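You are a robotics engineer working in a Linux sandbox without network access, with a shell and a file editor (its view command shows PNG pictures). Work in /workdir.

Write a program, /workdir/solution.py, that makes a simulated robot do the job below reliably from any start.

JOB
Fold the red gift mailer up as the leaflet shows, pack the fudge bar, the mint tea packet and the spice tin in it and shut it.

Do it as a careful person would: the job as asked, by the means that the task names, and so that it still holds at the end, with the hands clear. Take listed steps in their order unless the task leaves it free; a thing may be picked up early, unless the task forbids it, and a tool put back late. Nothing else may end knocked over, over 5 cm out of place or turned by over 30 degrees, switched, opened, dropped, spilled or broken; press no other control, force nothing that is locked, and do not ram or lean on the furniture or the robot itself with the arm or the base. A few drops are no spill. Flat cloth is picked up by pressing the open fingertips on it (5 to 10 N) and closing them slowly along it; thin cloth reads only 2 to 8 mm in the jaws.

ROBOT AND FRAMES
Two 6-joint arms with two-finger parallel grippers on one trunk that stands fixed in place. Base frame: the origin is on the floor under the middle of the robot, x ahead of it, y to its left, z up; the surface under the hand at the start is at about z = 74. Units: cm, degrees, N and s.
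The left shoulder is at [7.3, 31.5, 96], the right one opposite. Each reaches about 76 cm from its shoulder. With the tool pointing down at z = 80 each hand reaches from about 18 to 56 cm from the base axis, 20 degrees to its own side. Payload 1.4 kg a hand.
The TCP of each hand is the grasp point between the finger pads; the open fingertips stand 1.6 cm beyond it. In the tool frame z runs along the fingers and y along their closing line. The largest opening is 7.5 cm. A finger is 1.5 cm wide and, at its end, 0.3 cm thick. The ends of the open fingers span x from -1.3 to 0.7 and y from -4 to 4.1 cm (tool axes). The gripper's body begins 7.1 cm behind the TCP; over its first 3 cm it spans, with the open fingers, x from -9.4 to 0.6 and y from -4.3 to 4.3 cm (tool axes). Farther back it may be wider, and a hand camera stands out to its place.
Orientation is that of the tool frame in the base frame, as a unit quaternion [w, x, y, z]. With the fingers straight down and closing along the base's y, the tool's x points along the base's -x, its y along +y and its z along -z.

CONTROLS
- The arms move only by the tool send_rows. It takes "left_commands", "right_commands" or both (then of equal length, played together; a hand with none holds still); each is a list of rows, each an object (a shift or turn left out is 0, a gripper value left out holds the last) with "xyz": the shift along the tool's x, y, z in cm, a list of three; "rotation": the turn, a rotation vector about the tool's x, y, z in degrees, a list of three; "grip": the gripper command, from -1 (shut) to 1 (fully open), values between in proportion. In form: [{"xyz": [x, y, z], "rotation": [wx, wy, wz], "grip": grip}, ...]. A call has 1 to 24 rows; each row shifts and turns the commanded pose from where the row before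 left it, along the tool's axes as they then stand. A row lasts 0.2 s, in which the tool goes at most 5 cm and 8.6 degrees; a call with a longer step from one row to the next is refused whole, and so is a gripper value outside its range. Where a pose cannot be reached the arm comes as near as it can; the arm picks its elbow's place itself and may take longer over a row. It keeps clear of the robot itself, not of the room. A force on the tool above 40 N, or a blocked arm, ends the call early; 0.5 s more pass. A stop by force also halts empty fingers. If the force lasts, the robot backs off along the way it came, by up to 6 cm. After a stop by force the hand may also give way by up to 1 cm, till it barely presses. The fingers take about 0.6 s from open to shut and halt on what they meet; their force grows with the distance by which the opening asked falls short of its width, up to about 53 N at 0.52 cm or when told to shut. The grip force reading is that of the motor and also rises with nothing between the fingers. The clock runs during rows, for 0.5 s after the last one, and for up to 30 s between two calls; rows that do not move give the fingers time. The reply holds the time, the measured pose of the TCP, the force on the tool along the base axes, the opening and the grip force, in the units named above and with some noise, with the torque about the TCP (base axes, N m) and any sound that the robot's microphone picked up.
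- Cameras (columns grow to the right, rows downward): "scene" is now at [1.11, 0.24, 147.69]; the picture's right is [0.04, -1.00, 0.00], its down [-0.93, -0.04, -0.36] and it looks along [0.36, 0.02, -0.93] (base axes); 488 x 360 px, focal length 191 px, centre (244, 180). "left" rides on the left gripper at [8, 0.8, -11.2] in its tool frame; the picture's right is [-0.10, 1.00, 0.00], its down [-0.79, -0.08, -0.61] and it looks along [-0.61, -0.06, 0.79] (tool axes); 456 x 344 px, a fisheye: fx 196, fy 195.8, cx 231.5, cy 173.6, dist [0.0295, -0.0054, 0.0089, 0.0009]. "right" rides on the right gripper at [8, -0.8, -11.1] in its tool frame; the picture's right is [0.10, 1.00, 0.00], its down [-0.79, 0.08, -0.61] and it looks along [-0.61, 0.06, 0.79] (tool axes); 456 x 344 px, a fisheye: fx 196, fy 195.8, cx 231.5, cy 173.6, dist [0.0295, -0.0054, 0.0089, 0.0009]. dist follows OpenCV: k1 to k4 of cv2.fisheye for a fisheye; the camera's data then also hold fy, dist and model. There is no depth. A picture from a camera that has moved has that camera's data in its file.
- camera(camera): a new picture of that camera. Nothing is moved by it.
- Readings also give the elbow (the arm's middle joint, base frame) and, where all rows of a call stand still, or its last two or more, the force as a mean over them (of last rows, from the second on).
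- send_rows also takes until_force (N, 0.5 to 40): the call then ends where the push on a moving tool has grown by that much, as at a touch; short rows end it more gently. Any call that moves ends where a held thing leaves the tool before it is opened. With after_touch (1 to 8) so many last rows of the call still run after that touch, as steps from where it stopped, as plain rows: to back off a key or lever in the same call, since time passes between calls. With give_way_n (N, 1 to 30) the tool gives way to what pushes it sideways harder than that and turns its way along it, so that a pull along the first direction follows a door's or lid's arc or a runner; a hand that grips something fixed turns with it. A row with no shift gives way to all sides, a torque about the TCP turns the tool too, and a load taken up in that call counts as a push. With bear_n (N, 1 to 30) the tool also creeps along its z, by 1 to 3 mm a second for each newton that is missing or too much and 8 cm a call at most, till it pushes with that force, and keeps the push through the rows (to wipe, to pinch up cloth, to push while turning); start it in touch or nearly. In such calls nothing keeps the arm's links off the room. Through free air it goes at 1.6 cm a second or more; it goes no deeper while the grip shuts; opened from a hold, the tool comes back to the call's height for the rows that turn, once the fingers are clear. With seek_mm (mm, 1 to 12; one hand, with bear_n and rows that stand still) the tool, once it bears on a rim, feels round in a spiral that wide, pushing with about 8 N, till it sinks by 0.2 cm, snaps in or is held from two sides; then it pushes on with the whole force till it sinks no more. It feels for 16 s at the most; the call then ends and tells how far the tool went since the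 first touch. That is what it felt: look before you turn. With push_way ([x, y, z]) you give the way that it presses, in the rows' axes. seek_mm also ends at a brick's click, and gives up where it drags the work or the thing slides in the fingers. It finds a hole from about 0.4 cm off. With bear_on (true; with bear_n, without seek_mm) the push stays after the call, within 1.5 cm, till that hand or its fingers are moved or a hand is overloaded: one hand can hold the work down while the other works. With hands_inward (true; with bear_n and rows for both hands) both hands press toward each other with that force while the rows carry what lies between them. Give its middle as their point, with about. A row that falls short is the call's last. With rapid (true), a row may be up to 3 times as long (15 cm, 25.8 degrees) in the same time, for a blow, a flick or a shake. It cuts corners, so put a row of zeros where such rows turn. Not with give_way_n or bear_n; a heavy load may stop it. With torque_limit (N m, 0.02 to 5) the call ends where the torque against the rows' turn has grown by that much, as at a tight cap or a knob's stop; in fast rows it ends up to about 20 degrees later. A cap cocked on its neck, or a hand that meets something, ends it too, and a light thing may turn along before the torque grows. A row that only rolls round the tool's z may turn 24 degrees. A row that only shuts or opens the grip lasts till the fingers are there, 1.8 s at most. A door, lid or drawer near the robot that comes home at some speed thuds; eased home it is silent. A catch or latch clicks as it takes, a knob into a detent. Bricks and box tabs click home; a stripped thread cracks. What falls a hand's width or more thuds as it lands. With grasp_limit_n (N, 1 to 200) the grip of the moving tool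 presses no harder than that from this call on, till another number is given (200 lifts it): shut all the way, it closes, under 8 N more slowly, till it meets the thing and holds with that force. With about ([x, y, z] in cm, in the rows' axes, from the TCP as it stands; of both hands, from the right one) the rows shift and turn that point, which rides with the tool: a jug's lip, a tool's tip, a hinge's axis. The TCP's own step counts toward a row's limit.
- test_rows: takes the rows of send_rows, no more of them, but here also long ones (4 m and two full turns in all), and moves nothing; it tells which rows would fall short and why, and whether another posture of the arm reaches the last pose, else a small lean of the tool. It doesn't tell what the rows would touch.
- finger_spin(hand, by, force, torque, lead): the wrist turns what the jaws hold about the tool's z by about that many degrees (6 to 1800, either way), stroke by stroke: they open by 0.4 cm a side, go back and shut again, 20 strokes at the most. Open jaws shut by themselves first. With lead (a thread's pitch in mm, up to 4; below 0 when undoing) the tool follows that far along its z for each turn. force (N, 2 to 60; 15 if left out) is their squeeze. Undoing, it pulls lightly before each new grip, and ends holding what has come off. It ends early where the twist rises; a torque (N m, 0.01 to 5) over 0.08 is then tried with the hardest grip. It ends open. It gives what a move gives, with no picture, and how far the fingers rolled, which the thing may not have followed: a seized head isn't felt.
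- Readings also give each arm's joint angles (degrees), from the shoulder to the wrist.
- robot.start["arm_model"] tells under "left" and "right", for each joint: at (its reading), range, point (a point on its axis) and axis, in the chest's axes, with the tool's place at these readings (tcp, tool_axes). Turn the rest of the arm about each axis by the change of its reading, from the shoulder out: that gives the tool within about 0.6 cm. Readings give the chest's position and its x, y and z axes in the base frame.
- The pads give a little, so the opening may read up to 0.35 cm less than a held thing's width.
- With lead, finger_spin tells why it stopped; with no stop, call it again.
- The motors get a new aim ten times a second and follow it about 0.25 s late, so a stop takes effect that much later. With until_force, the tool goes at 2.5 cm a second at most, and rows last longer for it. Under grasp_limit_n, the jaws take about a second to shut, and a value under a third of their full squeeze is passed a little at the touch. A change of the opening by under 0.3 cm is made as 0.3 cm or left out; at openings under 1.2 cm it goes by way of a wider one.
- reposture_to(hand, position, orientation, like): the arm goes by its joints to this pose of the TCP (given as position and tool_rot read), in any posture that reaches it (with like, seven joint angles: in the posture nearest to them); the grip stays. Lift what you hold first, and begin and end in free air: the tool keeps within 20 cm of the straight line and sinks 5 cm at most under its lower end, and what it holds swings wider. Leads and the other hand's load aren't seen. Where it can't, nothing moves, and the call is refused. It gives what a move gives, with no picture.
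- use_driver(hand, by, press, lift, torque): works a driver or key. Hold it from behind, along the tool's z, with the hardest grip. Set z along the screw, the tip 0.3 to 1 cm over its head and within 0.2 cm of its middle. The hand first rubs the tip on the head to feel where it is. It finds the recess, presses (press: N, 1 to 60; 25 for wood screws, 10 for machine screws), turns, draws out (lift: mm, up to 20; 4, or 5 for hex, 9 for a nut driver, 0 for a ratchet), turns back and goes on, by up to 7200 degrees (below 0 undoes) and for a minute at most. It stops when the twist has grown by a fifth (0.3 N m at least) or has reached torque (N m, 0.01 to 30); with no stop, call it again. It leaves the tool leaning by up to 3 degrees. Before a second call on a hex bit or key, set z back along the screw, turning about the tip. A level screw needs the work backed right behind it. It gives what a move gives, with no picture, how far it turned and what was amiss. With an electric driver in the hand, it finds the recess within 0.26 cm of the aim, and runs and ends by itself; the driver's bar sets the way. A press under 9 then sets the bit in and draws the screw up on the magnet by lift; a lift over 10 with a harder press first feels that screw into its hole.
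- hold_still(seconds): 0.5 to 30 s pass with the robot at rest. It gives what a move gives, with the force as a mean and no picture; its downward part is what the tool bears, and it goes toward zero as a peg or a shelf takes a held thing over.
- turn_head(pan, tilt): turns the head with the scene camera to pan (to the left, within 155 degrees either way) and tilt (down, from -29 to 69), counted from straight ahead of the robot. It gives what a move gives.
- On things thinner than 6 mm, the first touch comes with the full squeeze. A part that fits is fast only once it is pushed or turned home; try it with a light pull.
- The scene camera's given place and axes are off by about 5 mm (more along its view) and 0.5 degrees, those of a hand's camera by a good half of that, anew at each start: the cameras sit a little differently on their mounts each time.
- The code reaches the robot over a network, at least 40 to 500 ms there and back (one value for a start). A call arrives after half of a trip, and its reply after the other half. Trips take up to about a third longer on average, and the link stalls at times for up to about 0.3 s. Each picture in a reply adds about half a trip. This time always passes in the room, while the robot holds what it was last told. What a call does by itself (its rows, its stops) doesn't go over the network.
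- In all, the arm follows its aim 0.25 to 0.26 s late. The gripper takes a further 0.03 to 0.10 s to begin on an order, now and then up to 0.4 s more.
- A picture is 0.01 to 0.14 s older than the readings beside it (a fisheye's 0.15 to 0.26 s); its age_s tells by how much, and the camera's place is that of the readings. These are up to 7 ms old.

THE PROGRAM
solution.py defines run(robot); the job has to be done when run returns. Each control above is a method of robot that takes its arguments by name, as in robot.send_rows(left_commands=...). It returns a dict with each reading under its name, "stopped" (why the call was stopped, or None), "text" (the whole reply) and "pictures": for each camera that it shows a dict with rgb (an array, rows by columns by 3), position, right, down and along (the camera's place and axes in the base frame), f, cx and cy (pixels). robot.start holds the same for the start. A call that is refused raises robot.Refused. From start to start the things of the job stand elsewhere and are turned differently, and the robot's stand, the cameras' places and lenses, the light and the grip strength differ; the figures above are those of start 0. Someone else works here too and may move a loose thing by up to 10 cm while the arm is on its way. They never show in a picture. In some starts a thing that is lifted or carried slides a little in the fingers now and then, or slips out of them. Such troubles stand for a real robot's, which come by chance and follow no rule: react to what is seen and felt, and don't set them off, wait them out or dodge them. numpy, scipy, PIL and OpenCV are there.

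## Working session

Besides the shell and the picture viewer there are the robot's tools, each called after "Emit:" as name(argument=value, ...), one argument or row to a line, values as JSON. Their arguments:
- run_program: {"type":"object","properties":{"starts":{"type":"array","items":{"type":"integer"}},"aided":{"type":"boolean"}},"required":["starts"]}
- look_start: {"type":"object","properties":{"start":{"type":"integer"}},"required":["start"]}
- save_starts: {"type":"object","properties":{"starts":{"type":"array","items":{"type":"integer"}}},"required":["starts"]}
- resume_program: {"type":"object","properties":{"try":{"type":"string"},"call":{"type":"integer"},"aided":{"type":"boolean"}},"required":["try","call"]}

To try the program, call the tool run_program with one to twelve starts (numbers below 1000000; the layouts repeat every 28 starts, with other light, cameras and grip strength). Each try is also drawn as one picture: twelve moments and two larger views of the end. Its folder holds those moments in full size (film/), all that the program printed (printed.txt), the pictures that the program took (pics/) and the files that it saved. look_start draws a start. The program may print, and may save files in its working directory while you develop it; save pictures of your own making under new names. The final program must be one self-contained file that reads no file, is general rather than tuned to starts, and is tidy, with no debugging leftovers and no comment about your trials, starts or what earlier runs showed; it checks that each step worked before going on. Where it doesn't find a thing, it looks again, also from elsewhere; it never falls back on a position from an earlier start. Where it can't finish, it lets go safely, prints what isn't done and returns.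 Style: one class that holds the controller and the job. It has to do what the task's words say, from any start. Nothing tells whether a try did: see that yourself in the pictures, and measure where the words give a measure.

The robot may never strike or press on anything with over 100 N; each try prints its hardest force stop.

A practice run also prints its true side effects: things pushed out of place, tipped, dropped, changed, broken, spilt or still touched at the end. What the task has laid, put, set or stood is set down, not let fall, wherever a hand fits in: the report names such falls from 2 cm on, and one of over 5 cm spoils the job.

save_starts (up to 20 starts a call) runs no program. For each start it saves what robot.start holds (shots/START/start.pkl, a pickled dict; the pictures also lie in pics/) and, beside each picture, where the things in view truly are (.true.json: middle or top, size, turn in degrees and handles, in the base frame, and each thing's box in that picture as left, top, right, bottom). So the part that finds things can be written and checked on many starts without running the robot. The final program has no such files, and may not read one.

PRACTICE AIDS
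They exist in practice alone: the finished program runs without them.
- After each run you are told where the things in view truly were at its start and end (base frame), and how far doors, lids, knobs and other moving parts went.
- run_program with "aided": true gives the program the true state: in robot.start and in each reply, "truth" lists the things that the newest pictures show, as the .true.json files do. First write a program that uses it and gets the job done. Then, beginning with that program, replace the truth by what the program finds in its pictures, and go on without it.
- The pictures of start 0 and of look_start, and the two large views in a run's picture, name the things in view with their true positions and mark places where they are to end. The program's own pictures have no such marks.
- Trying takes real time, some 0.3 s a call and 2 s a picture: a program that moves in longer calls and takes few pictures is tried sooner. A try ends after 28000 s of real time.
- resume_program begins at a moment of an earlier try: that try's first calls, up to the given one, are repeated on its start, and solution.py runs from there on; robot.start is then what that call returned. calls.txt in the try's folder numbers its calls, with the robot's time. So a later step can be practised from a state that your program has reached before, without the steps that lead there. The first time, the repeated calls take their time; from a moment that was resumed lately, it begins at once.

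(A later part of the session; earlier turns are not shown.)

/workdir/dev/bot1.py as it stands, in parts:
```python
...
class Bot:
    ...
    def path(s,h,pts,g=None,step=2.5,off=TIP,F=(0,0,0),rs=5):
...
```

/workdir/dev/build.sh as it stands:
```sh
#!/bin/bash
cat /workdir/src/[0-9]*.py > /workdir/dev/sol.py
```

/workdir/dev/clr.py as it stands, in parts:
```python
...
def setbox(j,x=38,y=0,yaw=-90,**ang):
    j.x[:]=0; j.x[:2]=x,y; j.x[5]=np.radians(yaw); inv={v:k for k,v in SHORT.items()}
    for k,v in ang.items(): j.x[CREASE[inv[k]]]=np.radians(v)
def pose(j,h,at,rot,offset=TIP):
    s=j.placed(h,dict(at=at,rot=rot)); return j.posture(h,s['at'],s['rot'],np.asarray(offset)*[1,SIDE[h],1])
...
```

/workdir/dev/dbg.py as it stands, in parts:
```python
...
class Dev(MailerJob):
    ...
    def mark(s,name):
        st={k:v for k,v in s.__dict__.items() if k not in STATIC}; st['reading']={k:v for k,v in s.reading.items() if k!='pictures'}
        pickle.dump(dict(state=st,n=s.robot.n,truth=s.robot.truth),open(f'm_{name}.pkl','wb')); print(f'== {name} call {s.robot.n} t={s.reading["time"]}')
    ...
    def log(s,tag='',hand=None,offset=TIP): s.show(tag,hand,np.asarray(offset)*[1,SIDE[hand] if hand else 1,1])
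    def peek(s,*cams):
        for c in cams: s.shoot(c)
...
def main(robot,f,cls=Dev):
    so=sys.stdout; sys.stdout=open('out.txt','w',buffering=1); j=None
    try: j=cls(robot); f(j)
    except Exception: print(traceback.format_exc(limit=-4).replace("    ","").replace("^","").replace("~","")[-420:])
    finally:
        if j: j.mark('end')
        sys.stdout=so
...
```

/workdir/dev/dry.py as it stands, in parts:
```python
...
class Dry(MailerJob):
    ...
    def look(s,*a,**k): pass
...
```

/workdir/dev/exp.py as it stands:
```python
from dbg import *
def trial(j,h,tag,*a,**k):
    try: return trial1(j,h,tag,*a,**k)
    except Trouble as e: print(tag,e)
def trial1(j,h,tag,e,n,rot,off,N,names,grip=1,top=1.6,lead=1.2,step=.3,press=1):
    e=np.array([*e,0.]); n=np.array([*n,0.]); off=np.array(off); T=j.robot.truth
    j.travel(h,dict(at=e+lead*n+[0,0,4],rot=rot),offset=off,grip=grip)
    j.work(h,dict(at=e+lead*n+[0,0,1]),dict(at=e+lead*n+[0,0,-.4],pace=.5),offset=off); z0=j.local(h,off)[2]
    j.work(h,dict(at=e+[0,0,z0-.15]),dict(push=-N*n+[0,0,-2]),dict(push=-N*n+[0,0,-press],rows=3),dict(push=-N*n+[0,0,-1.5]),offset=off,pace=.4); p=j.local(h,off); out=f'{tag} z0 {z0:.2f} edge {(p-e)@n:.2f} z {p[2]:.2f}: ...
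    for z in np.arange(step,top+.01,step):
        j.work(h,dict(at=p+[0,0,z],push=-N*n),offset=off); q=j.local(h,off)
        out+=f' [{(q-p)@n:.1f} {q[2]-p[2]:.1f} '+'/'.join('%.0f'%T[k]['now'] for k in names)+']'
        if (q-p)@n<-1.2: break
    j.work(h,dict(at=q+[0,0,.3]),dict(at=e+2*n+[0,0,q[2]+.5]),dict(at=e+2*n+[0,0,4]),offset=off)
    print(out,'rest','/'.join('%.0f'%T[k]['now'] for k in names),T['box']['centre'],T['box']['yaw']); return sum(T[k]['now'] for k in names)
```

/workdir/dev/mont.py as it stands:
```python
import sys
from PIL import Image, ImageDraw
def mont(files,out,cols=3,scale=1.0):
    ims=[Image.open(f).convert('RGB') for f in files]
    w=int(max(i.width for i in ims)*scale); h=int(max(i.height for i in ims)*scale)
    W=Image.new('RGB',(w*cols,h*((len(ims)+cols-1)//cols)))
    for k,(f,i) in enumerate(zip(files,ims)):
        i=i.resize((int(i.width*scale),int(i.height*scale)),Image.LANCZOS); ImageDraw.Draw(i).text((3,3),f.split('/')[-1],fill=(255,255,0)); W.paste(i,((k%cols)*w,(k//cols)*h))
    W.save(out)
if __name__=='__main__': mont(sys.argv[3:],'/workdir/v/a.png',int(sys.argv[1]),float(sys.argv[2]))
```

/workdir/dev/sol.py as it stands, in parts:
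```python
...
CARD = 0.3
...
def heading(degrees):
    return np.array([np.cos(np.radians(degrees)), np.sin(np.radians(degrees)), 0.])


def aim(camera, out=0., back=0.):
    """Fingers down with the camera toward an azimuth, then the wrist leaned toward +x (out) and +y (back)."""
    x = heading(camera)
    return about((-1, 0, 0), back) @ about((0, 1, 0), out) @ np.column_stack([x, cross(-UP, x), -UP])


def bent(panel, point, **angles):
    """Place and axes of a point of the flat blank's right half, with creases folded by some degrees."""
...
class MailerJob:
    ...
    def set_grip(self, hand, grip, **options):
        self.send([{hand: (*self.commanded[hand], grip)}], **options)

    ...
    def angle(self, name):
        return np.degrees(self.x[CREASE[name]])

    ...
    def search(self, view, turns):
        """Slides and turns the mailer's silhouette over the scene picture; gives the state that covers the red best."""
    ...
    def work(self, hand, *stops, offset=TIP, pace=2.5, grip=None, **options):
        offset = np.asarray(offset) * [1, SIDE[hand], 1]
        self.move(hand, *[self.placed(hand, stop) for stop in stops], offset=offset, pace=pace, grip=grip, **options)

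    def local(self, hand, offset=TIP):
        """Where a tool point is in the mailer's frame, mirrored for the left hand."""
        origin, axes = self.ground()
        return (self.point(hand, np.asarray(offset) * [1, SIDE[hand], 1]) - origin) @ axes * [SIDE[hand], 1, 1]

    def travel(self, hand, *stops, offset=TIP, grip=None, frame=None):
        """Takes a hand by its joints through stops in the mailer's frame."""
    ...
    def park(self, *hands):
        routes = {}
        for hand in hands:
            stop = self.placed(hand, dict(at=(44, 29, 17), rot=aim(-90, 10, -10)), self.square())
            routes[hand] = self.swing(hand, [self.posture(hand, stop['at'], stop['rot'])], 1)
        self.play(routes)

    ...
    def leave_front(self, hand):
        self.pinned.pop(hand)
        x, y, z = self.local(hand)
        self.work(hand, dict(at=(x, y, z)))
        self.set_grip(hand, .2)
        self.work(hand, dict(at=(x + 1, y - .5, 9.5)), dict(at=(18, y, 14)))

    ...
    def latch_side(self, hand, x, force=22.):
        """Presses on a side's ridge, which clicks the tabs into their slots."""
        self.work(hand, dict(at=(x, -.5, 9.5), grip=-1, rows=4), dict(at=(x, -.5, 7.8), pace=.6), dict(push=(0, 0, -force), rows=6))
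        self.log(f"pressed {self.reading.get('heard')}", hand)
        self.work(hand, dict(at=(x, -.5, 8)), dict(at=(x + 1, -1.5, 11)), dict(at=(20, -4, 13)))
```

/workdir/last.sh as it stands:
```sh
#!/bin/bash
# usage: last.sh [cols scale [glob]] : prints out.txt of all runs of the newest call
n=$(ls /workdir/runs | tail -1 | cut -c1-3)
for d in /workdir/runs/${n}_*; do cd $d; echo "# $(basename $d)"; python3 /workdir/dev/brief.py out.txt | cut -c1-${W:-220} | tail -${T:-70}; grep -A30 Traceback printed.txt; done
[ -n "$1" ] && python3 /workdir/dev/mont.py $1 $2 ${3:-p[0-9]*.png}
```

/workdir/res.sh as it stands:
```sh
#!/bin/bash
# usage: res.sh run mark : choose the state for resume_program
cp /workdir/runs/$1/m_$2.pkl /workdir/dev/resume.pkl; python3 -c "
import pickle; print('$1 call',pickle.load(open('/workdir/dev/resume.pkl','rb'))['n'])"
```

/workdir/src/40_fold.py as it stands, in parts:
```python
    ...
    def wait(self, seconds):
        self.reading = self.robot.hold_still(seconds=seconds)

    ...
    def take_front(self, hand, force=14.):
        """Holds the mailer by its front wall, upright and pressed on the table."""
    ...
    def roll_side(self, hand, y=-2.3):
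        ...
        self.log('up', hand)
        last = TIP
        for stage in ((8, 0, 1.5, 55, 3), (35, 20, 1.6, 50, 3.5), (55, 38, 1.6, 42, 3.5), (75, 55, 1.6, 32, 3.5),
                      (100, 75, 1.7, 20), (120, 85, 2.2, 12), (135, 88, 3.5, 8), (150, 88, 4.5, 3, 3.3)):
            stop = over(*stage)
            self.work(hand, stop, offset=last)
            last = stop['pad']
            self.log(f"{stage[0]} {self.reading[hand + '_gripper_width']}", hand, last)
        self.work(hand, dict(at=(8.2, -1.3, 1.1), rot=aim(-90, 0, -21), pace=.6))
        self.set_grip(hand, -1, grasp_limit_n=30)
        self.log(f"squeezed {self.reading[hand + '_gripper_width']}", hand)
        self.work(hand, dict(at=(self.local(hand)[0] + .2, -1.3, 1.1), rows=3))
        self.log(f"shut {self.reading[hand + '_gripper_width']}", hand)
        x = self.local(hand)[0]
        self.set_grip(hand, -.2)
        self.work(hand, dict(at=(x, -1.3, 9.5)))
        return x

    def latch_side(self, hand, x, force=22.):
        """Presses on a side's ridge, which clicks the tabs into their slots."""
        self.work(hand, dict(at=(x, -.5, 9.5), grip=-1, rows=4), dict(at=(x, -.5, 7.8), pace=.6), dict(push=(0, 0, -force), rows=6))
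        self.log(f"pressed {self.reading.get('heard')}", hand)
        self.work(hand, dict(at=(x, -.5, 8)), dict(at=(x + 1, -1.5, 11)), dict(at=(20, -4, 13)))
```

```bash
cd /workdir; sed -i 's/^for d in.*/for d in \/workdir\/runs\/${n}_*; do cd $d; echo "# $(basename $d)"; python3 \/workdir\/dev\/brief.py out.txt | cut -c1-${W:-220} | tail -${T:-70}; grep -A30 Traceback printed.txt; done/' last.sh; cat > dev/brief.py <<'E'
import sys,re
last={};pose=None
for l in open(sys.argv[1]):
    l=l.rstrip()
    if ' | ' in l and re.search(r' t\d+',l):
        a,b=l.split(' | ',1); w=b.split(); p=' '.join(w[:3]); d={k:v for k,v in (x.split('=') for x in w[3:] if '=' in x)}
        num=lambda v:int(v.rstrip('?'))
        ch=[f'{k}={d.get(k,"0")}' for k in dict.fromkeys([*d,*last]) if abs(num(d.get(k,'0'))-last.get(k,0))>1]
        for c in ch: k,v=c.split('='); last[k]=num(v)
        l=a+' | '+(p+' ' if p!=pose else '')+' '.join(ch); pose=p
    if not l.startswith('SOUND'): print(l)
E
W=200 ./last.sh
```

```text
# 057_start12
201 look | 37.0,0.9,74.1 -91 t0 front=88 back=87 lbe=-29 rfe=90 rbe=89? ro=90 rt=80 ri=99
205 front held 0.22 d 3.2,-5.9,4.2 at 3.8,-6.3,3.8 F 2,-3,14 | 36.8,1.0,74.2 -90 t0 
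206 look | 
== f call 206 t=448.7
209 over d -5.6,3.6,1.3 at -5.7,3.8,1.3 F -2,-3,5 | lbe=156
210 held d -5.6,3.6,1.3 at -5.7,4.0,1.3 F -3,-4,4 | lbe=160
211 left d -19.7,2.1,5.5 at -19.8,2.8,5.6 F 2,-5,4 | 
212 look | lbe=94
215 over d -5.7,-3.4,1.3 at -5.8,-4.1,1.3 F -0,4,-5 | lfe=166
216 held d -5.7,-3.4,1.3 at -5.8,-4.1,1.3 F -2,3,-4 | 
217 left d -19.7,-2.2,5.5 at -19.9,-1.6,5.6 F 3,-4,2 | lfe=97
218 look | 
== g call 218 t=488.5
220 seated d -24.2,-3.0,-0.0 at -24.2,-3.1,0.0 F -8,-3,2 | 
221 lifted d -21.1,-3.0,6.1 at -20.6,-3.0,6.3 F -2,4,1 | 36.8,1.0,74.1 -90 t0 back=89 lid=-3 lt=15 li=46
225 look | 36.8,1.0,74.2 -90 t0 lo=4 lt=-7 li=24 lid=0
== h call 225 t=507.4
227 under d -19.0,-2.3,1.1 at -19.1,-2.6,1.2 F -4,2,-4 | lo=6 lt=6 li=36
228 up d -10.0,-2.3,6.6 at -9.7,-2.4,7.1 F -1,4,-3 | 36.8,0.9,74.2 -90 t0 lo=87 li=24 lt=0
229 8 3.02 d -9.3,-2.3,9.6 at -9.0,-2.3,9.9 F 2,0,-5 | lid=-5
230 35 3.64 d -8.3,-2.3,9.5 at -7.9,-2.9,9.7 F -2,5,-1 | lo=90 lt=7 li=33
231 55 3.64 d -7.7,-2.3,9.0 at -7.4,-3.0,9.2 F -3,-0,1 | 36.8,1.0,74.2 -90 t0 lt=14 li=47
232 75 3.64 d -7.3,-2.3,8.4 at -7.0,-2.9,8.3 F -2,1,1 | lt=31 li=57
233 100 2.69 d -7.0,-2.3,7.5 at -7.4,-3.0,7.0 F -3,-3,5 | lfe=94 lo=86 lt=69 li=60
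234 120 3.0 d -6.7,-2.3,6.5 at -6.6,-3.0,6.4 F -5,-4,3 | lo=89 lt=76 li=56
235 135 3.58 d -6.1,-2.3,5.1 at -6.0,-3.0,5.1 F -4,-4,3 | lfe=92 lbe=92 lt=85
236 150 3.28 d -6.3,-2.3,3.7 at -5.9,-2.7,3.8 F -3,-3,2 | lfe=90 lbe=90 lt=95
238 squeezed 2.44 d -8.2,-1.3,1.1 at -7.9,-1.5,1.4 F -4,-4,5 | 36.8,1.0,74.1 -90 t0 lt=83 li=83
239 shut 0.87 d -8.1,-1.3,1.1 at -8.5,-1.5,1.4 F -7,-4,4 | 36.9,0.9,74.1 -91 t0 lt=69 li=111
242 look | 36.9,0.9,74.2 -91 t0 li=109 lid=0
== i call 242 t=537.1
243 pressed None d -8.5,-0.5,7.8 at -8.6,-1.4,7.7 F 0,-0,26 | 36.9,0.9,74.1 -91 t0 lt=71
245 look | 36.9,0.9,74.2 -91 t0 lt=69
== end call 245 t=544.4
```

```bash
cd /workdir; cat > solution.py <<'E'
import sys; sys.path.insert(0,'/workdir/dev')
from exp import *
def job(j):
    h='left'; T=j.robot.truth
    def st(tag): j.log(f"{tag} {T['left top']['now']:.1f} {T['left inner']['now']:.1f} {T['left outer']['now'] if 'left outer' in T else ''}",h)
    j.work(h,dict(at=(8.8,0,9.5),grip=-1,rows=4,rot=aim(-90,0,-12)))
    for x in (8.9,8.5):
        j.work(h,dict(at=(x,0,7.8),pace=.6))
        for f in (10,20,27,33):
            j.work(h,dict(at=(x,0,7.8),push=(0,0,-f))); st(f)
        j.work(h,dict(at=(x,0,8)),dict(at=(x,0,9.5))); st('up')
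    j.work(h,dict(at=(20,-4,13))); j.park(h); j.leave_front('right'); j.park('right')
    j.travel('right',dict(at=(0,-1,10),rot=aim(0,35,-10)),grip=1); j.peek('right'); j.park('right')
    j.travel('left',dict(at=(0,-1,10),rot=aim(0,35,-10)),grip=1); j.peek('left')
def run(robot): main(robot,job)
E
./res.sh 057_start12 i
```

```text
057_start12 call 242
```

Emit:
resume_program(
  try="057_start12",
  call=242,
  aided=true,
)

```text
start 12: the program ran to its end; ended at 583 s after 24 calls; force stops 0; side effects: treats lid is still touched; picture: runs/058_start12/film.png
truly, at the start (base frame, cm): red gift mailer middle [42.2, 1.8, 74.1], turned -96.0 degrees; fudge bar middle [56.1, 19.9, 74.9], turned 15.0 degrees; red gift mailer inside top [42.6, 1.8, 74.3], turned -96.0 degrees; mint tea packet middle [46.1, 33.8, 74.9], turned 78.0 degrees; spice tin middle [44.4, -36.0, 74.9], turned -123.0 degrees; red gift mailer right front ear middle [31.9, -8.7, 74.1], turned to -0.0 degrees (shut 90.0, open 0.0); red gift mailer right wall top middle [40.5, -15.1, 74.1], turned to 0.0 degrees (shut 90.0, open 0.0); red gift mailer right outer wall middle [40.9, -11.1, 74.1], turned to -0.0 degrees (shut 90.0, open 0.0); red gift mailer right inner wall middle [40.1, -19.0, 74.1], turned to 0.0 degrees (shut 90.0, open 0.0); red gift mailer front wall middle [33.0, 2.8, 74.1], turned to -0.0 degrees (shut 90.0, open 0.0); red gift mailer right back ear middle [50.1, -10.6, 74.1], turned to 0.0 degrees (shut 90.0, open 0.0); red gift mailer back wall middle [51.5, 0.8, 74.1], turned to -0.0 degrees (shut 90.0, open 0.0); red gift mailer left front ear middle [34.3, 14.2, 74.1], turned to -0.0 degrees (shut 90.0, open 0.0); red gift mailer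 right lid wing middle [59.4, -11.0, 74.1], turned to 0.0 degrees (shut 90.0, open 0.0); red gift mailer left outer wall middle [43.6, 14.7, 74.1], turned to -0.0 degrees (shut 90.0, open 0.0); red gift mailer lid middle [60.6, -0.1, 74.1], turned to -0.0 degrees (shut 90.0, open 0.0)
truly, at the end (base frame, cm): red gift mailer middle [26.8, 0.8, 74.5], turned -82.0 degrees; fudge bar middle [56.2, 19.9, 74.9], turned 15.0 degrees; red gift mailer inside top [27.1, 0.9, 74.8], turned -82.0 degrees; mint tea packet middle [46.1, 33.8, 74.9], turned 78.0 degrees; spice tin middle [44.4, -36.0, 74.9], turned -123.0 degrees; red gift mailer back wall middle [31.2, 1.6, 79.5], turned to 90.5 degrees (shut 90.0, open 0.0); red gift mailer lid middle [28.6, 1.6, 88.2], turned to 1.9 degrees (shut 90.0, open 0.0); red gift mailer right lid wing middle [30.0, -9.3, 88.6], turned to 0.7 degrees (shut 90.0, open 0.0); red gift mailer left back ear middle [27.7, 10.2, 78.4], turned to 89.5 degrees (shut 90.0, open 0.0); red gift mailer left lid wing middle [27.1, 12.4, 87.8], turned to 1.4 degrees (shut 90.0, open 0.0); red gift mailer right wall top middle [26.0, -8.1, 81.9], turned to 80.4 degrees (shut 90.0, open 0.0); red gift mailer right inner wall middle [26.9, -7.7, 78.5], turned to 99.0 degrees (shut 90.0, open 0.0); red gift mailer tuck flap middle [25.9, 1.5, 96.6], turned to 0.1 degrees (shut 90.0, open 0.0); red gift mailer left wall top middle [23.7, 9.8, 81.4], turned to 69.4 degrees (shut 90.0, open 0.0); red gift mailer right outer wall middle [27.1, -8.4, 78.4], turned to 89.7 degrees (shut 90.0, open 0.0); red gift mailer left inner wall middle [24.6, 9.3, 78.0], turned to 108.5 degrees (shut 90.0, open 0.0)
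truly, parts that move: red gift mailer right front ear turns from 90 (shut) to 0 (open) degrees: -0 at the start, -0 to 89.5 on the way, 89.5 at the end; red gift mailer right wall top turns from 90 (shut) to 0 (open) degrees: 0 at the start, 0 to 80.4 on the way, 80.4 at the end; red gift mailer right outer wall turns from 90 (shut) to 0 (open) degrees: -0 at the start, -0 to 89.7 on the way, 89.7 at the end; red gift mailer right inner wall turns from 90 (shut) to 0 (open) degrees: 0 at the start, 0 to 99.1 on the way, 99 at the end; red gift mailer front wall turns from 90 (shut) to 0 (open) degrees: -0 at the start, -0 to 88.3 on the way, 88.1 at the end; red gift mailer right back ear turns from 90 (shut) to 0 (open) degrees: 0 at the start, 0 to 89.5 on the way, 89.5 at the end; red gift mailer back wall turns from 90 (shut) to 0 (open) degrees: -0 at the start, -0 to 90.5 on the way, 90.5 at the end; red gift mailer left front ear turns from 90 (shut) to 0 (open) degrees: -0 at the start, -1 to 166.5 on the way, 89.5 at the end
```

```bash
cd /workdir; W=200 ./last.sh 2 2
```

```text
# 058_start12
245 10 69.4 109.2 89.9 d -8.9,-0.0,7.8 at -8.6,0.3,7.9 F 0,-1,11 | 36.9,0.9,74.1 -91 t0 front=88 back=86 lid=-9 lfe=89 lbe=90 lo=90 lt=71 li=109 rfe=90 rbe=90 ro=90 rt=80 ri=99
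246 20 69.4 108.9 89.9 d -8.9,-0.0,7.8 at -8.6,0.3,7.8 F 0,-1,21 | 
247 27 69.4 108.8 89.9 d -8.9,-0.0,7.8 at -8.7,-0.0,7.4 F 2,1,28 | 
248 33 69.4 108.6 89.9 d -8.9,-0.0,7.8 at -8.7,-0.2,7.1 F 1,2,33 | 
249 up 69.4 109.1 89.9 d -8.9,-0.0,9.5 at -8.9,-0.2,9.6 F 1,-0,-3 | lid=-5
251 10 69.4 108.9 89.9 d -8.5,-0.0,7.8 at -8.5,-0.6,7.9 F -2,-2,12 | 
252 20 69.4 108.6 89.9 d -8.5,-0.0,7.8 at -8.5,-0.7,7.8 F -0,1,23 | 
253 27 69.4 108.5 89.9 d -8.5,-0.0,7.8 at -8.6,-0.9,7.4 F 1,1,27 | 
254 33 69.4 108.4 89.8 d -8.5,-0.0,7.8 at -8.6,-1.0,7.1 F 0,2,33 | 
255 up 69.4 108.8 89.9 d -8.5,-0.0,9.5 at -8.4,-0.3,9.7 F -1,-0,-4 | 36.9,0.9,74.2 -91 t0 lt=69
== end call 266 t=582.5
```

View /workdir/v/a.png

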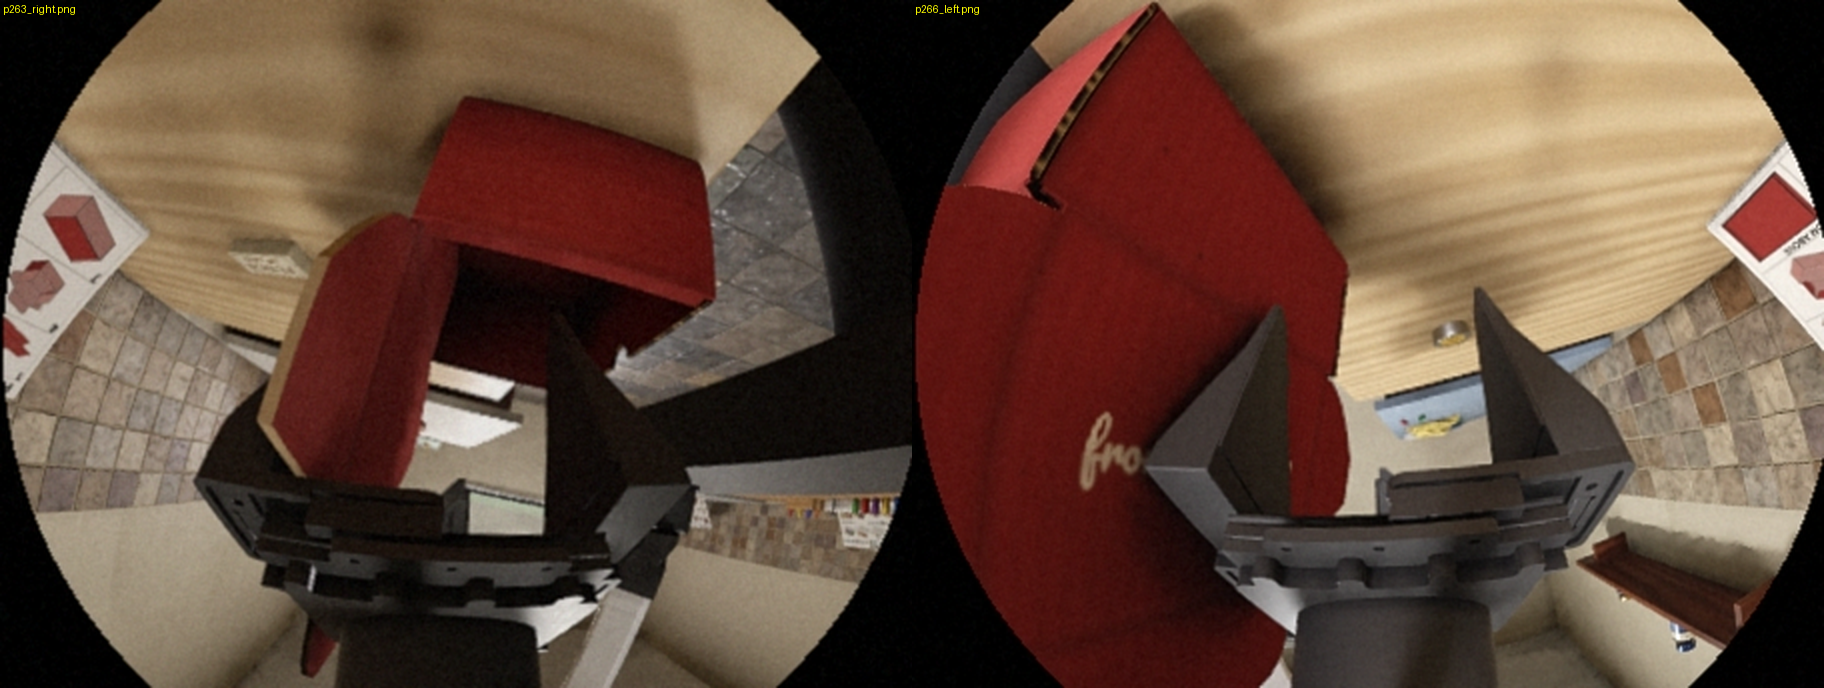

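```bash
cd /workdir; cat > solution.py <<'E'
import sys; sys.path.insert(0,'/workdir/dev')
from exp import *
def job(j):
    h='left'; T=j.robot.truth
    def st(tag): j.log(f"{tag} w{j.reading['left_gripper_width']} {T['left top']['now']:.1f} {T['left inner']['now']:.1f}",h)
    j.work(h,dict(at=(8.7,-1.3,2.2)))
    j.set_grip(h,-1,grasp_limit_n=25); st('pinch')
    for f in (8,16,22,22,28):
        j.work(h,dict(at=(8.7,-1.3,2.2),push=(0,0,-f),rows=4)); st(f)
    j.work(h,dict(at=(8.7,-1.3,2.2)))
    j.set_grip(h,-.2); st('open')
    j.work(h,dict(at=(8.7,-1.3,9.5))); j.look(); st('up'); j.latch_side(h,8.8); j.look()
def run(robot): main(robot,job)
E
./res.sh 057_start12 i
```

```text
057_start12 call 242
```

Emit:
resume_program(
  try="057_start12",
  call=242,
  aided=true,
)

```text
start 12: the program ran to its end; ended at 549 s after 7 calls; force stops 0; side effects: treats front is still touched; treats left side is still touched; treats left inner is still touched; picture: runs/059_start12/film.png
truly, at the start (base frame, cm): red gift mailer middle [42.2, 1.8, 74.1], turned -96.0 degrees; fudge bar middle [56.1, 19.9, 74.9], turned 15.0 degrees; red gift mailer inside top [42.6, 1.8, 74.3], turned -96.0 degrees; mint tea packet middle [46.1, 33.8, 74.9], turned 78.0 degrees; spice tin middle [44.4, -36.0, 74.9], turned -123.0 degrees; red gift mailer right front ear middle [31.9, -8.7, 74.1], turned to -0.0 degrees (shut 90.0, open 0.0); red gift mailer right wall top middle [40.5, -15.1, 74.1], turned to 0.0 degrees (shut 90.0, open 0.0); red gift mailer right outer wall middle [40.9, -11.1, 74.1], turned to -0.0 degrees (shut 90.0, open 0.0); red gift mailer right inner wall middle [40.1, -19.0, 74.1], turned to 0.0 degrees (shut 90.0,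 open 0.0); red gift mailer front wall middle [33.0, 2.8, 74.1], turned to -0.0 degrees (shut 90.0, open 0.0); red gift mailer right back ear middle [50.1, -10.6, 74.1], turned to 0.0 degrees (shut 90.0, open 0.0); red gift mailer back wall middle [51.5, 0.8, 74.1], turned to -0.0 degrees (shut 90.0, open 0.0); red gift mailer left front ear middle [34.3, 14.2, 74.1], turned to -0.0 degrees (shut 90.0, open 0.0); red gift mailer right lid wing middle [59.4, -11.0, 74.1], turned to 0.0 degrees (shut 90.0, open 0.0); red gift mailer left outer wall middle [43.6, 14.7, 74.1], turned to -0.0 degrees (shut 90.0, open 0.0); red gift mailer lid middle [60.6, -0.1, 74.1], turned to -0.0 degrees (shut 90.0, open 0.0)
truly, at the end (base frame, cm): red gift mailer middle [36.9, 1.0, 74.1], turned -90.0 degrees; fudge bar middle [56.2, 19.9, 74.9], turned 15.0 degrees; red gift mailer inside top [37.3, 1.0, 74.3], turned -90.0 degrees; mint tea packet middle [46.1, 33.8, 74.9], turned 78.0 degrees; red gift mailer left front ear middle [33.7, 10.0, 77.7], turned to 89.5 degrees (shut 90.0, open 0.0); red gift mailer left outer wall middle [36.9, 10.3, 77.8], turned to 89.9 degrees (shut 90.0, open 0.0); red gift mailer left inner wall middle [36.9, 9.7, 78.0], turned to 106.0 degrees (shut 90.0, open 0.0); red gift mailer left wall top middle [36.9, 10.0, 81.5], turned to 74.2 degrees (shut 90.0, open 0.0); red gift mailer right front ear middle [33.5, -8.0, 77.7], turned to 89.5 degrees (shut 90.0, open 0.0); red gift mailer front wall middle [31.1, 1.0, 77.8], turned to 88.0 degrees (shut 90.0, open 0.0); red gift mailer right inner wall middle [36.8, -7.7, 78.0], turned to 99.1 degrees (shut 90.0, open 0.0); red gift mailer right outer wall middle [36.8, -8.4, 77.8], turned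 to 89.7 degrees (shut 90.0, open 0.0); red gift mailer right wall top middle [36.8, -8.1, 81.5], turned to 80.3 degrees (shut 90.0, open 0.0); red gift mailer back wall middle [42.6, 0.9, 77.8], turned to 88.0 degrees (shut 90.0, open 0.0); red gift mailer left lid wing middle [43.1, 11.8, 86.9], turned to -0.0 degrees (shut 90.0, open 0.0); red gift mailer lid middle [43.0, 0.9, 86.9], turned to -0.6 degrees (shut 90.0, open 0.0)
truly, parts that move: red gift mailer right front ear turns from 90 (shut) to 0 (open) degrees: -0 at the start, -0 to 89.5 on the way, 89.5 at the end; red gift mailer right wall top turns from 90 (shut) to 0 (open) degrees: 0 at the start, 0 to 80.3 on the way, 80.3 at the end; red gift mailer right outer wall turns from 90 (shut) to 0 (open) degrees: -0 at the start, -0 to 89.7 on the way, 89.7 at the end; red gift mailer right inner wall turns from 90 (shut) to 0 (open) degrees: 0 at the start, 0 to 99.1 on the way, 99.1 at the end; red gift mailer front wall turns from 90 (shut) to 0 (open) degrees: -0 at the start, -0 to 88 on the way, 88 at the end; red gift mailer right back ear turns from 90 (shut) to 0 (open) degrees: 0 at the start, 0 to 0 on the way, 0 at the end; red gift mailer back wall turns from 90 (shut) to 0 (open) degrees: -0 at the start, -0 to 88.5 on the way, 88 at the end; red gift mailer left front ear turns from 90 (shut) to 0 (open) degrees: -0 at the start, -0 to 89.5 on the way, 89.5 at the end
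```

```bash
cd /workdir; W=200 ./last.sh
```

```text
# 059_start12
244 pinch w0.87 73.4 106.7 d -8.7,-1.3,2.2 at -8.7,-1.5,2.2 F 2,1,4 | 36.9,1.0,74.2 -91 t0 front=88 back=88 lfe=90 lbe=90? lo=90 lt=73 li=107 rfe=90 rbe=90? ro=90 rt=80 ri=99
245 8 w0.87 73.4 106.7 d -8.7,-1.3,2.2 at -8.6,-1.6,2.1 F 1,1,9 | 36.9,1.0,74.1 -90 t0 
246 16 w0.87 73.4 106.7 d -8.7,-1.3,2.2 at -8.6,-1.8,1.9 F 2,-0,16 | 
247 22 w0.87 73.6 106.6 d -8.7,-1.3,2.2 at -8.7,-2.1,1.7 F 2,-0,22 | 
248 22 w0.87 73.8 106.4 d -8.7,-1.3,2.2 at -8.7,-2.1,1.7 F 2,1,20 | 
NOTE 249 left hand out of reach, approached as far as the arm can row 2 (row 2: the arm would meet the robot's body; short by 0.3 cm and 1.0 degrees)
n move
self.play(routes, **options)

  File "/workdir/dev/dbg.py", line 47, in play
MailerJob.play(s,routes,**kw)

  File "/workdir/dev/sol.py", line 261, in play
self.send(targets, **options)

  File "/workdir/dev/sol.py", line 290, in send
raise Trouble(stopped)
sol.Trouble: left hand out of reach, approached as far as the arm can: row 2 (row 2: the arm would meet the robot's body; short by 0.3 cm and 1.0 degrees)

== end call 249 t=549.0
```

```bash
cd /workdir; python3 - <<'E'
s=open('src/40_fold.py').read()
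i=s.index("        self.work(hand, dict(at=(8.2, -1.3, 1.1)")
s=s[:i]+'''        self.work(hand, dict(at=(8.2, -1.3, 1.1), rot=aim(-90, 0, -21), pace=.6))
        self.set_grip(hand, -1, grasp_limit_n=30)
        self.work(hand, dict(at=(8.6, -1.3, 1.1), rows=6))
        self.log(f"squeezed {self.reading[hand + '_gripper_width']}", hand)

    def latch_side(self, hand, pinch=7., force=22.):
        """A gentle pinch brings the tabs over their slots, and a press on the ridge clicks them home."""
        self.set_grip(hand, -.3)
        self.work(hand, dict(at=(8.7, -1.3, 2.2), rot=aim(-90, 0, -21)))
        self.set_grip(hand, -1, grasp_limit_n=pinch)
        self.wait(1.5)
        self.log(f"pinched {self.reading[hand + '_gripper_width']}", hand)
        x = self.local(hand)[0] + .1
        self.set_grip(hand, -.3, grasp_limit_n=200)
        self.log('open', hand)
        self.work(hand, dict(at=(x, -1.3, 9.5)), dict(at=(x, -.5, 9.5), grip=-1, rows=4), dict(at=(x, -.5, 7.8), pace=.6),
                  dict(push=(0, 0, -force), rows=6))
        self.log(f"pressed {self.reading.get('heard')}", hand)
        self.work(hand, dict(at=(x, -.5, 8)), dict(at=(x + 1, -1.5, 11)), dict(at=(22, -4, 13)))
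'''
open('src/40_fold.py','w').write(s)
open('src/60_shut.py','w').write('''
    # ---------------------------------------------------------------- wings, flap and lid

    def fold_wing(self, hand, target=168):
        """Sweeps a wing round, nearly flat on the lid, since it springs back."""
        def stop(angle, force=.7):
            lid = self.angle('lid') + force * 5 * np.cos(np.radians(angle))
            at, axes = bent('wing', (12.6, 19.2, -.5), back=self.angle('back'), lid=lid, wing=angle)
            return dict(at=at, rot=aim(0, 45, np.interp(angle, (30, 140), (5, -32))), push=force * axes[:, 2], pace=1)

        start = self.angle(hand + ' wing')
        first = stop(start, 0)
        first['at'] += [0, 2, 0]
        self.travel(hand, dict(first, at=first['at'] + [10, 0, 1]), grip=-1)
        self.work(hand, dict(first, pace=1.5), *[stop(angle) for angle in np.linspace(start, target, 12)])
        self.log('over', hand)
        self.wait(6)
        stops = [dict(stop(angle, 0), pace=2) for angle in np.linspace(target - 20, 75, 4)]
        self.work(hand, *stops, dict(at=stops[-1]['at'] + [12, -2, 2]))
        self.log('left', hand)

    def lid_point(self, lean, flap, reach, depth=CARD / 2):
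        """A point on the flap (reach above 0) or on the lid, by its distance from their crease, and that panel's axes.

        lean is the lid's angle forward from upright.
        """
        back = self.angle('back')
        return bent('flap' if reach > 0 else 'lid', (3.5, 23.91 + reach, depth), back=back, lid=lean + 90 - back, flap=flap)

    def lid_lean(self):
        return self.angle('back') + self.angle('lid') - 90

    def bend_flap(self, hand, lean=-55., flap=125.):
        """Grips the tuck flap and turns it forward while the lid gives way backward."""
        def stop(lean, flap, reach=3., force=0.):
            normal = self.lid_point(lean, 0, -1)[1]
            return dict(at=self.lid_point(lean, flap, reach)[0], rot=aim(0, 30, -lean - flap), pace=1,
                        push=-force * (normal[:, 2] + .5 * normal[:, 1]))

        start = self.lid_lean(), self.angle('flap')
        above = stop(*start, 9.5)
        self.travel(hand, dict(above, at=above['at'] + [16, -4, 0]), above, grip=.3)
        self.work(hand, stop(*start))
        self.set_grip(hand, -1, grasp_limit_n=30)
        self.log(f"flap held {self.reading[hand + '_gripper_width']}", hand)
        self.work(hand, *[stop(*angles, 3, min(i, 3)) for i, angles in enumerate(np.linspace(start, (lean, flap), 9))])
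        self.log('bent', hand)
        self.wait(5)
        rest = .62 * (lean + 7), .62 * (flap - 7)
        self.work(hand, *[stop(*angles) for angles in np.linspace((lean, flap), rest, 4)[1:]])
        self.set_grip(hand, 0)
        self.work(hand, dict(stop(*rest, 10), pace=2))
        self.log('left', hand)

    def straddle_stop(self, lean, flap, tilt, reach=4., force=0., press=0.):
        """The front fingertip on the flap and the other finger behind the lid, with the tool tilted forward."""
        rot = aim(0, 20, -tilt)
        front, axes = self.lid_point(lean, flap, reach, 0)
        behind = [self.lid_point(lean, flap, -r, 0)[0] - front for r in np.linspace(0, 6, 13)]
        width = max(-(way @ rot[:, 1]) for way in behind if way @ rot[:, 2] < .3 or way is behind[0])
        return dict(at=front, rot=rot, pad=np.array([.4, max(width, .3) / 2, 1.5]), pace=.8)
''')
E
bash dev/build.sh
cat > dev/d1.py <<'E'
from dry import *
S=dict(front=88,back=88,rfe=90,rbe=90,ro=90,rt=80,ri=99,lbe=90,lfe=90,lo=90,lt=80,li=99)
j=Dry(); setbox(j,37,1.1,-90,**S)
j.take_front('right'); j.ignore=('lw',)
j.fold_wing('left'); setbox(j,37,1.1,-90,**S,lw=98,rw=98); j.ignore=('flap',)
j.bend_flap('left')
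print(aim(0,20,0))
E
cd dev; python3 d1.py | cut -c1-200; cd ..
```

```text
r 19: 
r 6: 
r 3: r:f+/front 0.0@0-2; r:f-/front 0.0@0-2
  -- front held 7.5
l 14: 
l+r 32: l:f+/lid 0.4@31-31
  -- over
l+r 13: 
  -- leftTraceback (most recent call last):
  File "/workdir/dev/d1.py", line 6, in <module>
    j.bend_flap('left')
    ~~~~~~~~~~~^^^^^^^^
  File "/workdir/dev/sol.py", line 1020, in bend_flap
    self.travel(hand, dict(above, at=above['at'] + [16, -4, 0]), above, grip=.3)
    ~~~~~~~~~~~^^^^^^^^^^^^^^^^^^^^^^^^^^^^^^^^^^^^^^^^^^^^^^^^^^^^^^^^^^^^^^^^^
  File "/workdir/dev/sol.py", line 673, in travel
    raise Trouble(f"the {hand} hand cannot reach {np.round(stop['at']).tolist()}")
sol.Trouble: the left hand cannot reach [40.0, 21.0, 102.0]
```

```bash
cd /workdir/dev; cat > d2.py <<'E'
from dry import *
S=dict(front=88,back=88,rfe=90,rbe=90,ro=90,rt=80,ri=99,lbe=90,lfe=90,lo=90,lt=80,li=99,lw=98,rw=98)
j=Dry()
for X in (37,41):
  setbox(j,X,0,-90,**S)
  for out in (30,45,60):
    o=f'{X} out {out}: '
    for lean,flap,r in ((0,0,9),(0,0,3),(-25,60,3),(-45,110,3),(-55,125,3),(-30,73,3),(-30,73,9)):
        q=pose(j,'right',j.lid_point(lean,flap,r)[0],aim(0,out,-lean-flap))
        o+=' --' if q is None else ' '+','.join('%d'%a for a in np.degrees(q[2:]))
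        o+=' |'
    print(o)
print(np.degrees(j.arms['right']['limits']).round().tolist())
E
python3 d2.py
```

```text
37 out 30:  49,80,64,-56 | 69,64,64,-56 | 110,13,83,-61 | 136,-44,96,-74 | 136,-57,96,-77 | 119,0,87,-63 | 119,9,90,-61 |
37 out 45:  70,63,49,-57 | 84,49,49,-57 | 118,1,64,-64 | 139,-52,74,-76 | 139,-64,74,-79 | 125,-11,67,-67 | 127,-1,70,-64 |
37 out 60:  86,45,35,-55 | 97,32,35,-55 | 123,-10,45,-65 | 138,-58,51,-77 | 137,-68,51,-80 | 129,-22,47,-68 | 132,-13,50,-66 |
41 out 30:  -- | 51,72,63,-59 | 101,15,80,-63 | 128,-41,92,-75 | 128,-53,93,-78 | 110,1,84,-66 | 112,9,87,-63 |
41 out 45:  52,71,49,-60 | 70,55,49,-60 | 109,4,62,-66 | 131,-48,71,-77 | 130,-59,71,-80 | 116,-8,65,-68 | 120,0,67,-67 |
41 out 60:  72,52,34,-57 | 84,38,34,-57 | 113,-6,43,-66 | 129,-53,49,-78 | 127,-62,49,-81 | 119,-18,45,-69 | 124,-11,47,-68 |
[[-148.0, 173.0], [-88.0, 118.0], [2.0, 175.0], [-88.0, 88.0], [2.0, 178.0], [-118.0, 118.0]]
```

```bash
cd /workdir; python3 - <<'E'
s=open('src/60_shut.py').read()
s=s.replace("rot=aim(0, 30, -lean - flap), pace=1,","rot=aim(0, 50, -lean - flap), pace=1,")
s=s.replace("""        above = stop(*start, 9.5)
        self.travel(hand, dict(above, at=above['at'] + [16, -4, 0]), above, grip=.3)
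        self.work(hand, stop(*start))
""","""        first = stop(*start)
        self.travel(hand, dict(first, at=first['at'] + [17, 0, 2]), grip=.3)
        self.work(hand, dict(first, at=first['at'] + [6, 0, 1.5], pace=2), first)
""")
s=s.replace("self.work(hand, dict(stop(*rest, 10), pace=2))","self.work(hand, dict(at=stop(*rest, 5)['at'] + [15, 0, 0], pace=2))")
i=s.index("    def straddle_stop")
s=s[:i]+'''    def straddle(self, lean, flap, tilt, slack=0., reach=4.5, push=(0, 0, 0)):
        """The front fingertip on the flap and the other finger behind the lid, with the tool tilted forward."""
        rot = aim(0, 40, -tilt)
        front = self.lid_point(lean, flap, reach, 0)[0]
        crease, down = self.lid_point(lean, flap, 0, 0)[0], -self.lid_point(lean, flap, 0)[1][:, 1]
        depth = max(0, -(front - crease) @ heading(90 + tilt)[[2, 0, 1]])
        width = (front - crease) @ rot[:, 1] + depth * np.tan(np.radians(max(lean - tilt, 0))) + slack
        return dict(at=front, rot=rot, pad=np.array([.4, np.clip(width, .3, 7.5) / 2, 1.5]), push=push, pace=.7)

    def pinch_flap(self, hand):
        """Presses the bent flap on down and pinches it flat on the lid."""
        lean, flap = self.lid_lean(), self.angle('flap')
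        first = self.straddle(lean, flap - 22, -5, 3.5)
        self.travel(hand, dict(first, at=first['at'] + [17, 0, 2]), offset=first['pad'], grip=first['pad'][1] / 1.875 - 1)
        self.work(hand, dict(first, at=first['at'] + [6, 0, 1], pace=2), first, offset=first['pad'])
        last = first
        for stop in (self.straddle(lean, flap, -5, 2), self.straddle(-25, 100, -5, 1.5, push=(0, -1, -3)),
                     self.straddle(-15, 120, -5, .5, push=(0, 0, -3.5)), self.straddle(-5, 140, -3, push=(0, -1, -2.5)),
                     self.straddle(0, 158, 0, push=(0, -1, -1)), self.straddle(0, 174, 0)):
            self.work(hand, stop, offset=last['pad'])
            last = stop
            self.log(f"w {self.reading[hand + '_gripper_width']}", hand, last['pad'])
        self.set_grip(hand, -1, grasp_limit_n=200)
        self.wait(6)
        self.log(f"flat {self.reading[hand + '_gripper_width']}", hand)
        stops = [self.straddle(0, flap, 0, .8) for flap in (150, 125, 100, 75)]
        self.work(hand, *stops, dict(at=stops[-1]['at'] + [4, 0, 1.5]), dict(at=stops[-1]['at'] + [17, 0, 1]), offset=last['pad'])
        self.log('left', hand)
'''
open('src/60_shut.py','w').write(s)
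E
bash dev/build.sh
cat > dev/d1.py <<'E'
from dry import *
S=dict(front=88,back=88,rfe=90,rbe=90,ro=90,rt=80,ri=99,lbe=90,lfe=90,lo=90,lt=80,li=99)
j=Dry(); setbox(j,37,1.1,-90,**S)
j.take_front('right'); j.ignore=('flap',)
j.bend_flap('left'); setbox(j,37,1.1,-90,**S,lid=-28,flap=73)
j.ignore=('flap','lid'); j.pinch_flap('left')
E
cd dev; python3 d1.py | cut -c1-200; cd ..
cat > solution.py <<'E'
import sys; sys.path.insert(0,'/workdir/dev')
from exp import *
def job(j):
    h='left'
    j.work(h,dict(at=(8.7,-1.3,2.2))); j.latch_side(h); j.look(); j.mark('j')
    j.bend_flap(h); j.look(); j.mark('k')
    j.pinch_flap(h); j.look(); j.mark('l')
    j.fold_wing(h); j.look()
def run(robot): main(robot,job)
E
```

```text
r 19: 
r 6: 
r 3: r:f+/front 0.0@0-2; r:f-/front 0.0@0-2
  -- front held 7.5
l 14: 
l+r 13: 
  -- flap held 7.5
l+r 17: l:cam/lw 0.0@16-16; l:rail/flap 0.0@10-16; l:f-/lw 0.0@12-16; l:f-/lid 0.0@12-16; l:f+/lw 0.0@16-16; l:f+/lid 0.0@16-16; l:rail/lw 0.0@12-16
  -- bent
l+r 7: l:f-/lw 0.0@0-4; l:f+/lid 0.0@0-0; l:f-/lid 0.0@0-4; l:rail/flap 0.0@0-4; l:f+/lw 0.0@0-0; l:rail/lw 0.0@0-2; l:rail/lid 0.3@0-2
l+r 8: l:f-/lid 0.0@0-0; l:f-/lw 0.1@0-0
  -- leftTraceback (most recent call last):
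  File "/workdir/dev/d1.py", line 6, in <module>
    j.ignore=('flap','lid'); j.pinch_flap('left')
                             ~~~~~~~~~~~~^^^^^^^^
  File "/workdir/dev/sol.py", line 1046, in pinch_flap
    self.travel(hand, dict(first, at=first['at'] + [17, 0, 2]), offset=first['pad'], grip=first['pad'][1] / 1.875 - 1)
    ~~~~~~~~~~~^^^^^^^^^^^^^^^^^^^^^^^^^^^^^^^^^^^^^^^^^^^^^^^^^^^^^^^^^^^^^^^^^^^^^^^^^^^^^^^^^^^^^^^^^^^^^^^^^^^^^^^
  File "/workdir/dev/sol.py", line 673, in travel
    raise Trouble(f"the {hand} hand cannot reach {np.round(stop['at']).tolist()}")
sol.Trouble: the left hand cannot reach [47.0, 22.0, 97.0]
```

```bash
cd /workdir; python3 - <<'E'
s=open('src/60_shut.py').read()
s=s.replace("rot = aim(0, 40, -tilt)","rot = aim(0, 48, -tilt)")
s=s.replace("""        first = self.straddle(lean, flap - 22, -5, 3.5)
        self.travel(hand, dict(first, at=first['at'] + [17, 0, 2]), offset""","""        first = self.straddle(lean, flap - 22, 5, 3.5)
        self.travel(hand, dict(first, at=first['at'] + [13, 0, 0]), offset""")
s=s.replace("dict(first, at=first['at'] + [6, 0, 1], pace=2), first, offset=first['pad'])","dict(first, pace=1.5), offset=first['pad'])")
s=s.replace("self.straddle(lean, flap, -5, 2), self.straddle(-25, 100, -5,","self.straddle(lean, flap, 0, 2), self.straddle(-25, 100, -3,")
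s=s.replace("dict(at=stops[-1]['at'] + [17, 0, 1])","dict(at=stops[-1]['at'] + [15, 0, 1])")
open('src/60_shut.py','w').write(s)
E
bash dev/build.sh; cd dev; python3 d1.py | tail -n +12 | cut -c1-200; cd ..; ./res.sh 057_start12 i
```

```text
  -- left
l 6: 
l+r 9: 
l+r 3: 
  -- w 7.5
l+r 5: 
  -- w 7.5
l+r 4: 
  -- w 7.5
l+r 3: 
  -- w 7.5
l+r 3: l:rail/flap 0.6@0-2
  -- w 7.5
l+r 3: l:rail/flap 0.4@0-2
  -- w 7.5
  -- flat 7.5
l+r 21: l:rail/flap 0.5@0-4
  -- left
057_start12 call 242
```

Emit:
resume_program(
  try="057_start12",
  call=242,
  aided=true,
)

```text
start 12: the program ran to its end; ended at 636 s after 38 calls; force stops 0; side effects: treats front is still touched; picture: runs/060_start12/film.png
truly, at the start (base frame, cm): red gift mailer middle [42.2, 1.8, 74.1], turned -96.0 degrees; fudge bar middle [56.1, 19.9, 74.9], turned 15.0 degrees; red gift mailer inside top [42.6, 1.8, 74.3], turned -96.0 degrees; mint tea packet middle [46.1, 33.8, 74.9], turned 78.0 degrees; spice tin middle [44.4, -36.0, 74.9], turned -123.0 degrees; red gift mailer right front ear middle [31.9, -8.7, 74.1], turned to -0.0 degrees (shut 90.0, open 0.0); red gift mailer right wall top middle [40.5, -15.1, 74.1], turned to 0.0 degrees (shut 90.0, open 0.0); red gift mailer right outer wall middle [40.9, -11.1, 74.1], turned to -0.0 degrees (shut 90.0, open 0.0); red gift mailer right inner wall middle [40.1, -19.0, 74.1], turned to 0.0 degrees (shut 90.0, open 0.0); red gift mailer front wall middle [33.0, 2.8, 74.1], turned to -0.0 degrees (shut 90.0, open 0.0); red gift mailer right back ear middle [50.1, -10.6, 74.1], turned to 0.0 degrees (shut 90.0, open 0.0); red gift mailer back wall middle [51.5, 0.8, 74.1], turned to -0.0 degrees (shut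 90.0, open 0.0); red gift mailer left front ear middle [34.3, 14.2, 74.1], turned to -0.0 degrees (shut 90.0, open 0.0); red gift mailer right lid wing middle [59.4, -11.0, 74.1], turned to 0.0 degrees (shut 90.0, open 0.0); red gift mailer left outer wall middle [43.6, 14.7, 74.1], turned to -0.0 degrees (shut 90.0, open 0.0); red gift mailer lid middle [60.6, -0.1, 74.1], turned to -0.0 degrees (shut 90.0, open 0.0)
truly, at the end (base frame, cm): red gift mailer middle [37.1, 0.8, 74.2], turned -92.0 degrees; fudge bar middle [56.2, 19.9, 74.9], turned 15.0 degrees; red gift mailer inside top [37.5, 0.8, 74.4], turned -92.0 degrees; mint tea packet middle [46.1, 33.8, 74.9], turned 78.0 degrees; red gift mailer front wall middle [31.3, 1.0, 77.8], turned to 88.5 degrees (shut 90.0, open 0.0); red gift mailer right inner wall middle [36.8, -7.9, 78.1], turned to 99.0 degrees (shut 90.0, open 0.0); red gift mailer right outer wall middle [36.8, -8.6, 77.9], turned to 89.7 degrees (shut 90.0, open 0.0); red gift mailer right wall top middle [36.7, -8.2, 81.6], turned to 80.3 degrees (shut 90.0, open 0.0); red gift mailer back wall middle [42.8, 0.6, 78.0], turned to 88.9 degrees (shut 90.0, open 0.0); red gift mailer left front ear middle [34.2, 9.9, 77.8], turned to 89.5 degrees (shut 90.0, open 0.0); red gift mailer left inner wall middle [37.4, 9.4, 78.0], turned to 93.8 degrees (shut 90.0, open 0.0); red gift mailer left wall top middle [37.3, 9.8, 81.6], turned to 85.6 degrees (shut 90.0, open 0.0); red gift mailer left outer wall middle [37.4, 10.1, 77.9], turned to 89.6 degrees (shut 90.0, open 0.0); red gift mailer left lid wing middle [41.8, 8.7, 87.6], turned to 91.9 degrees (shut 90.0, open 0.0); red gift mailer lid middle [44.2, 0.5, 86.9], turned to -14.2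 degrees (shut 90.0, open 0.0); red gift mailer right lid wing middle [43.8, -10.4, 86.9], turned to 0.8 degrees (shut 90.0, open 0.0)
truly, parts that move: red gift mailer right front ear turns from 90 (shut) to 0 (open) degrees: -0 at the start, -0 to 89.5 on the way, 89.5 at the end; red gift mailer right wall top turns from 90 (shut) to 0 (open) degrees: 0 at the start, 0 to 80.3 on the way, 80.3 at the end; red gift mailer right outer wall turns from 90 (shut) to 0 (open) degrees: -0 at the start, -0 to 89.7 on the way, 89.7 at the end; red gift mailer right inner wall turns from 90 (shut) to 0 (open) degrees: 0 at the start, 0 to 99.1 on the way, 99 at the end; red gift mailer front wall turns from 90 (shut) to 0 (open) degrees: -0 at the start, -0 to 89.6 on the way, 88.5 at the end; red gift mailer right back ear turns from 90 (shut) to 0 (open) degrees: 0 at the start, 0 to 0 on the way, 0 at the end; red gift mailer back wall turns from 90 (shut) to 0 (open) degrees: -0 at the start, -0 to 91.1 on the way, 88.9 at the end; red gift mailer left front ear turns from 90 (shut) to 0 (open) degrees: -0 at the start, -0 to 89.9 on the way, 89.5 at the end
```

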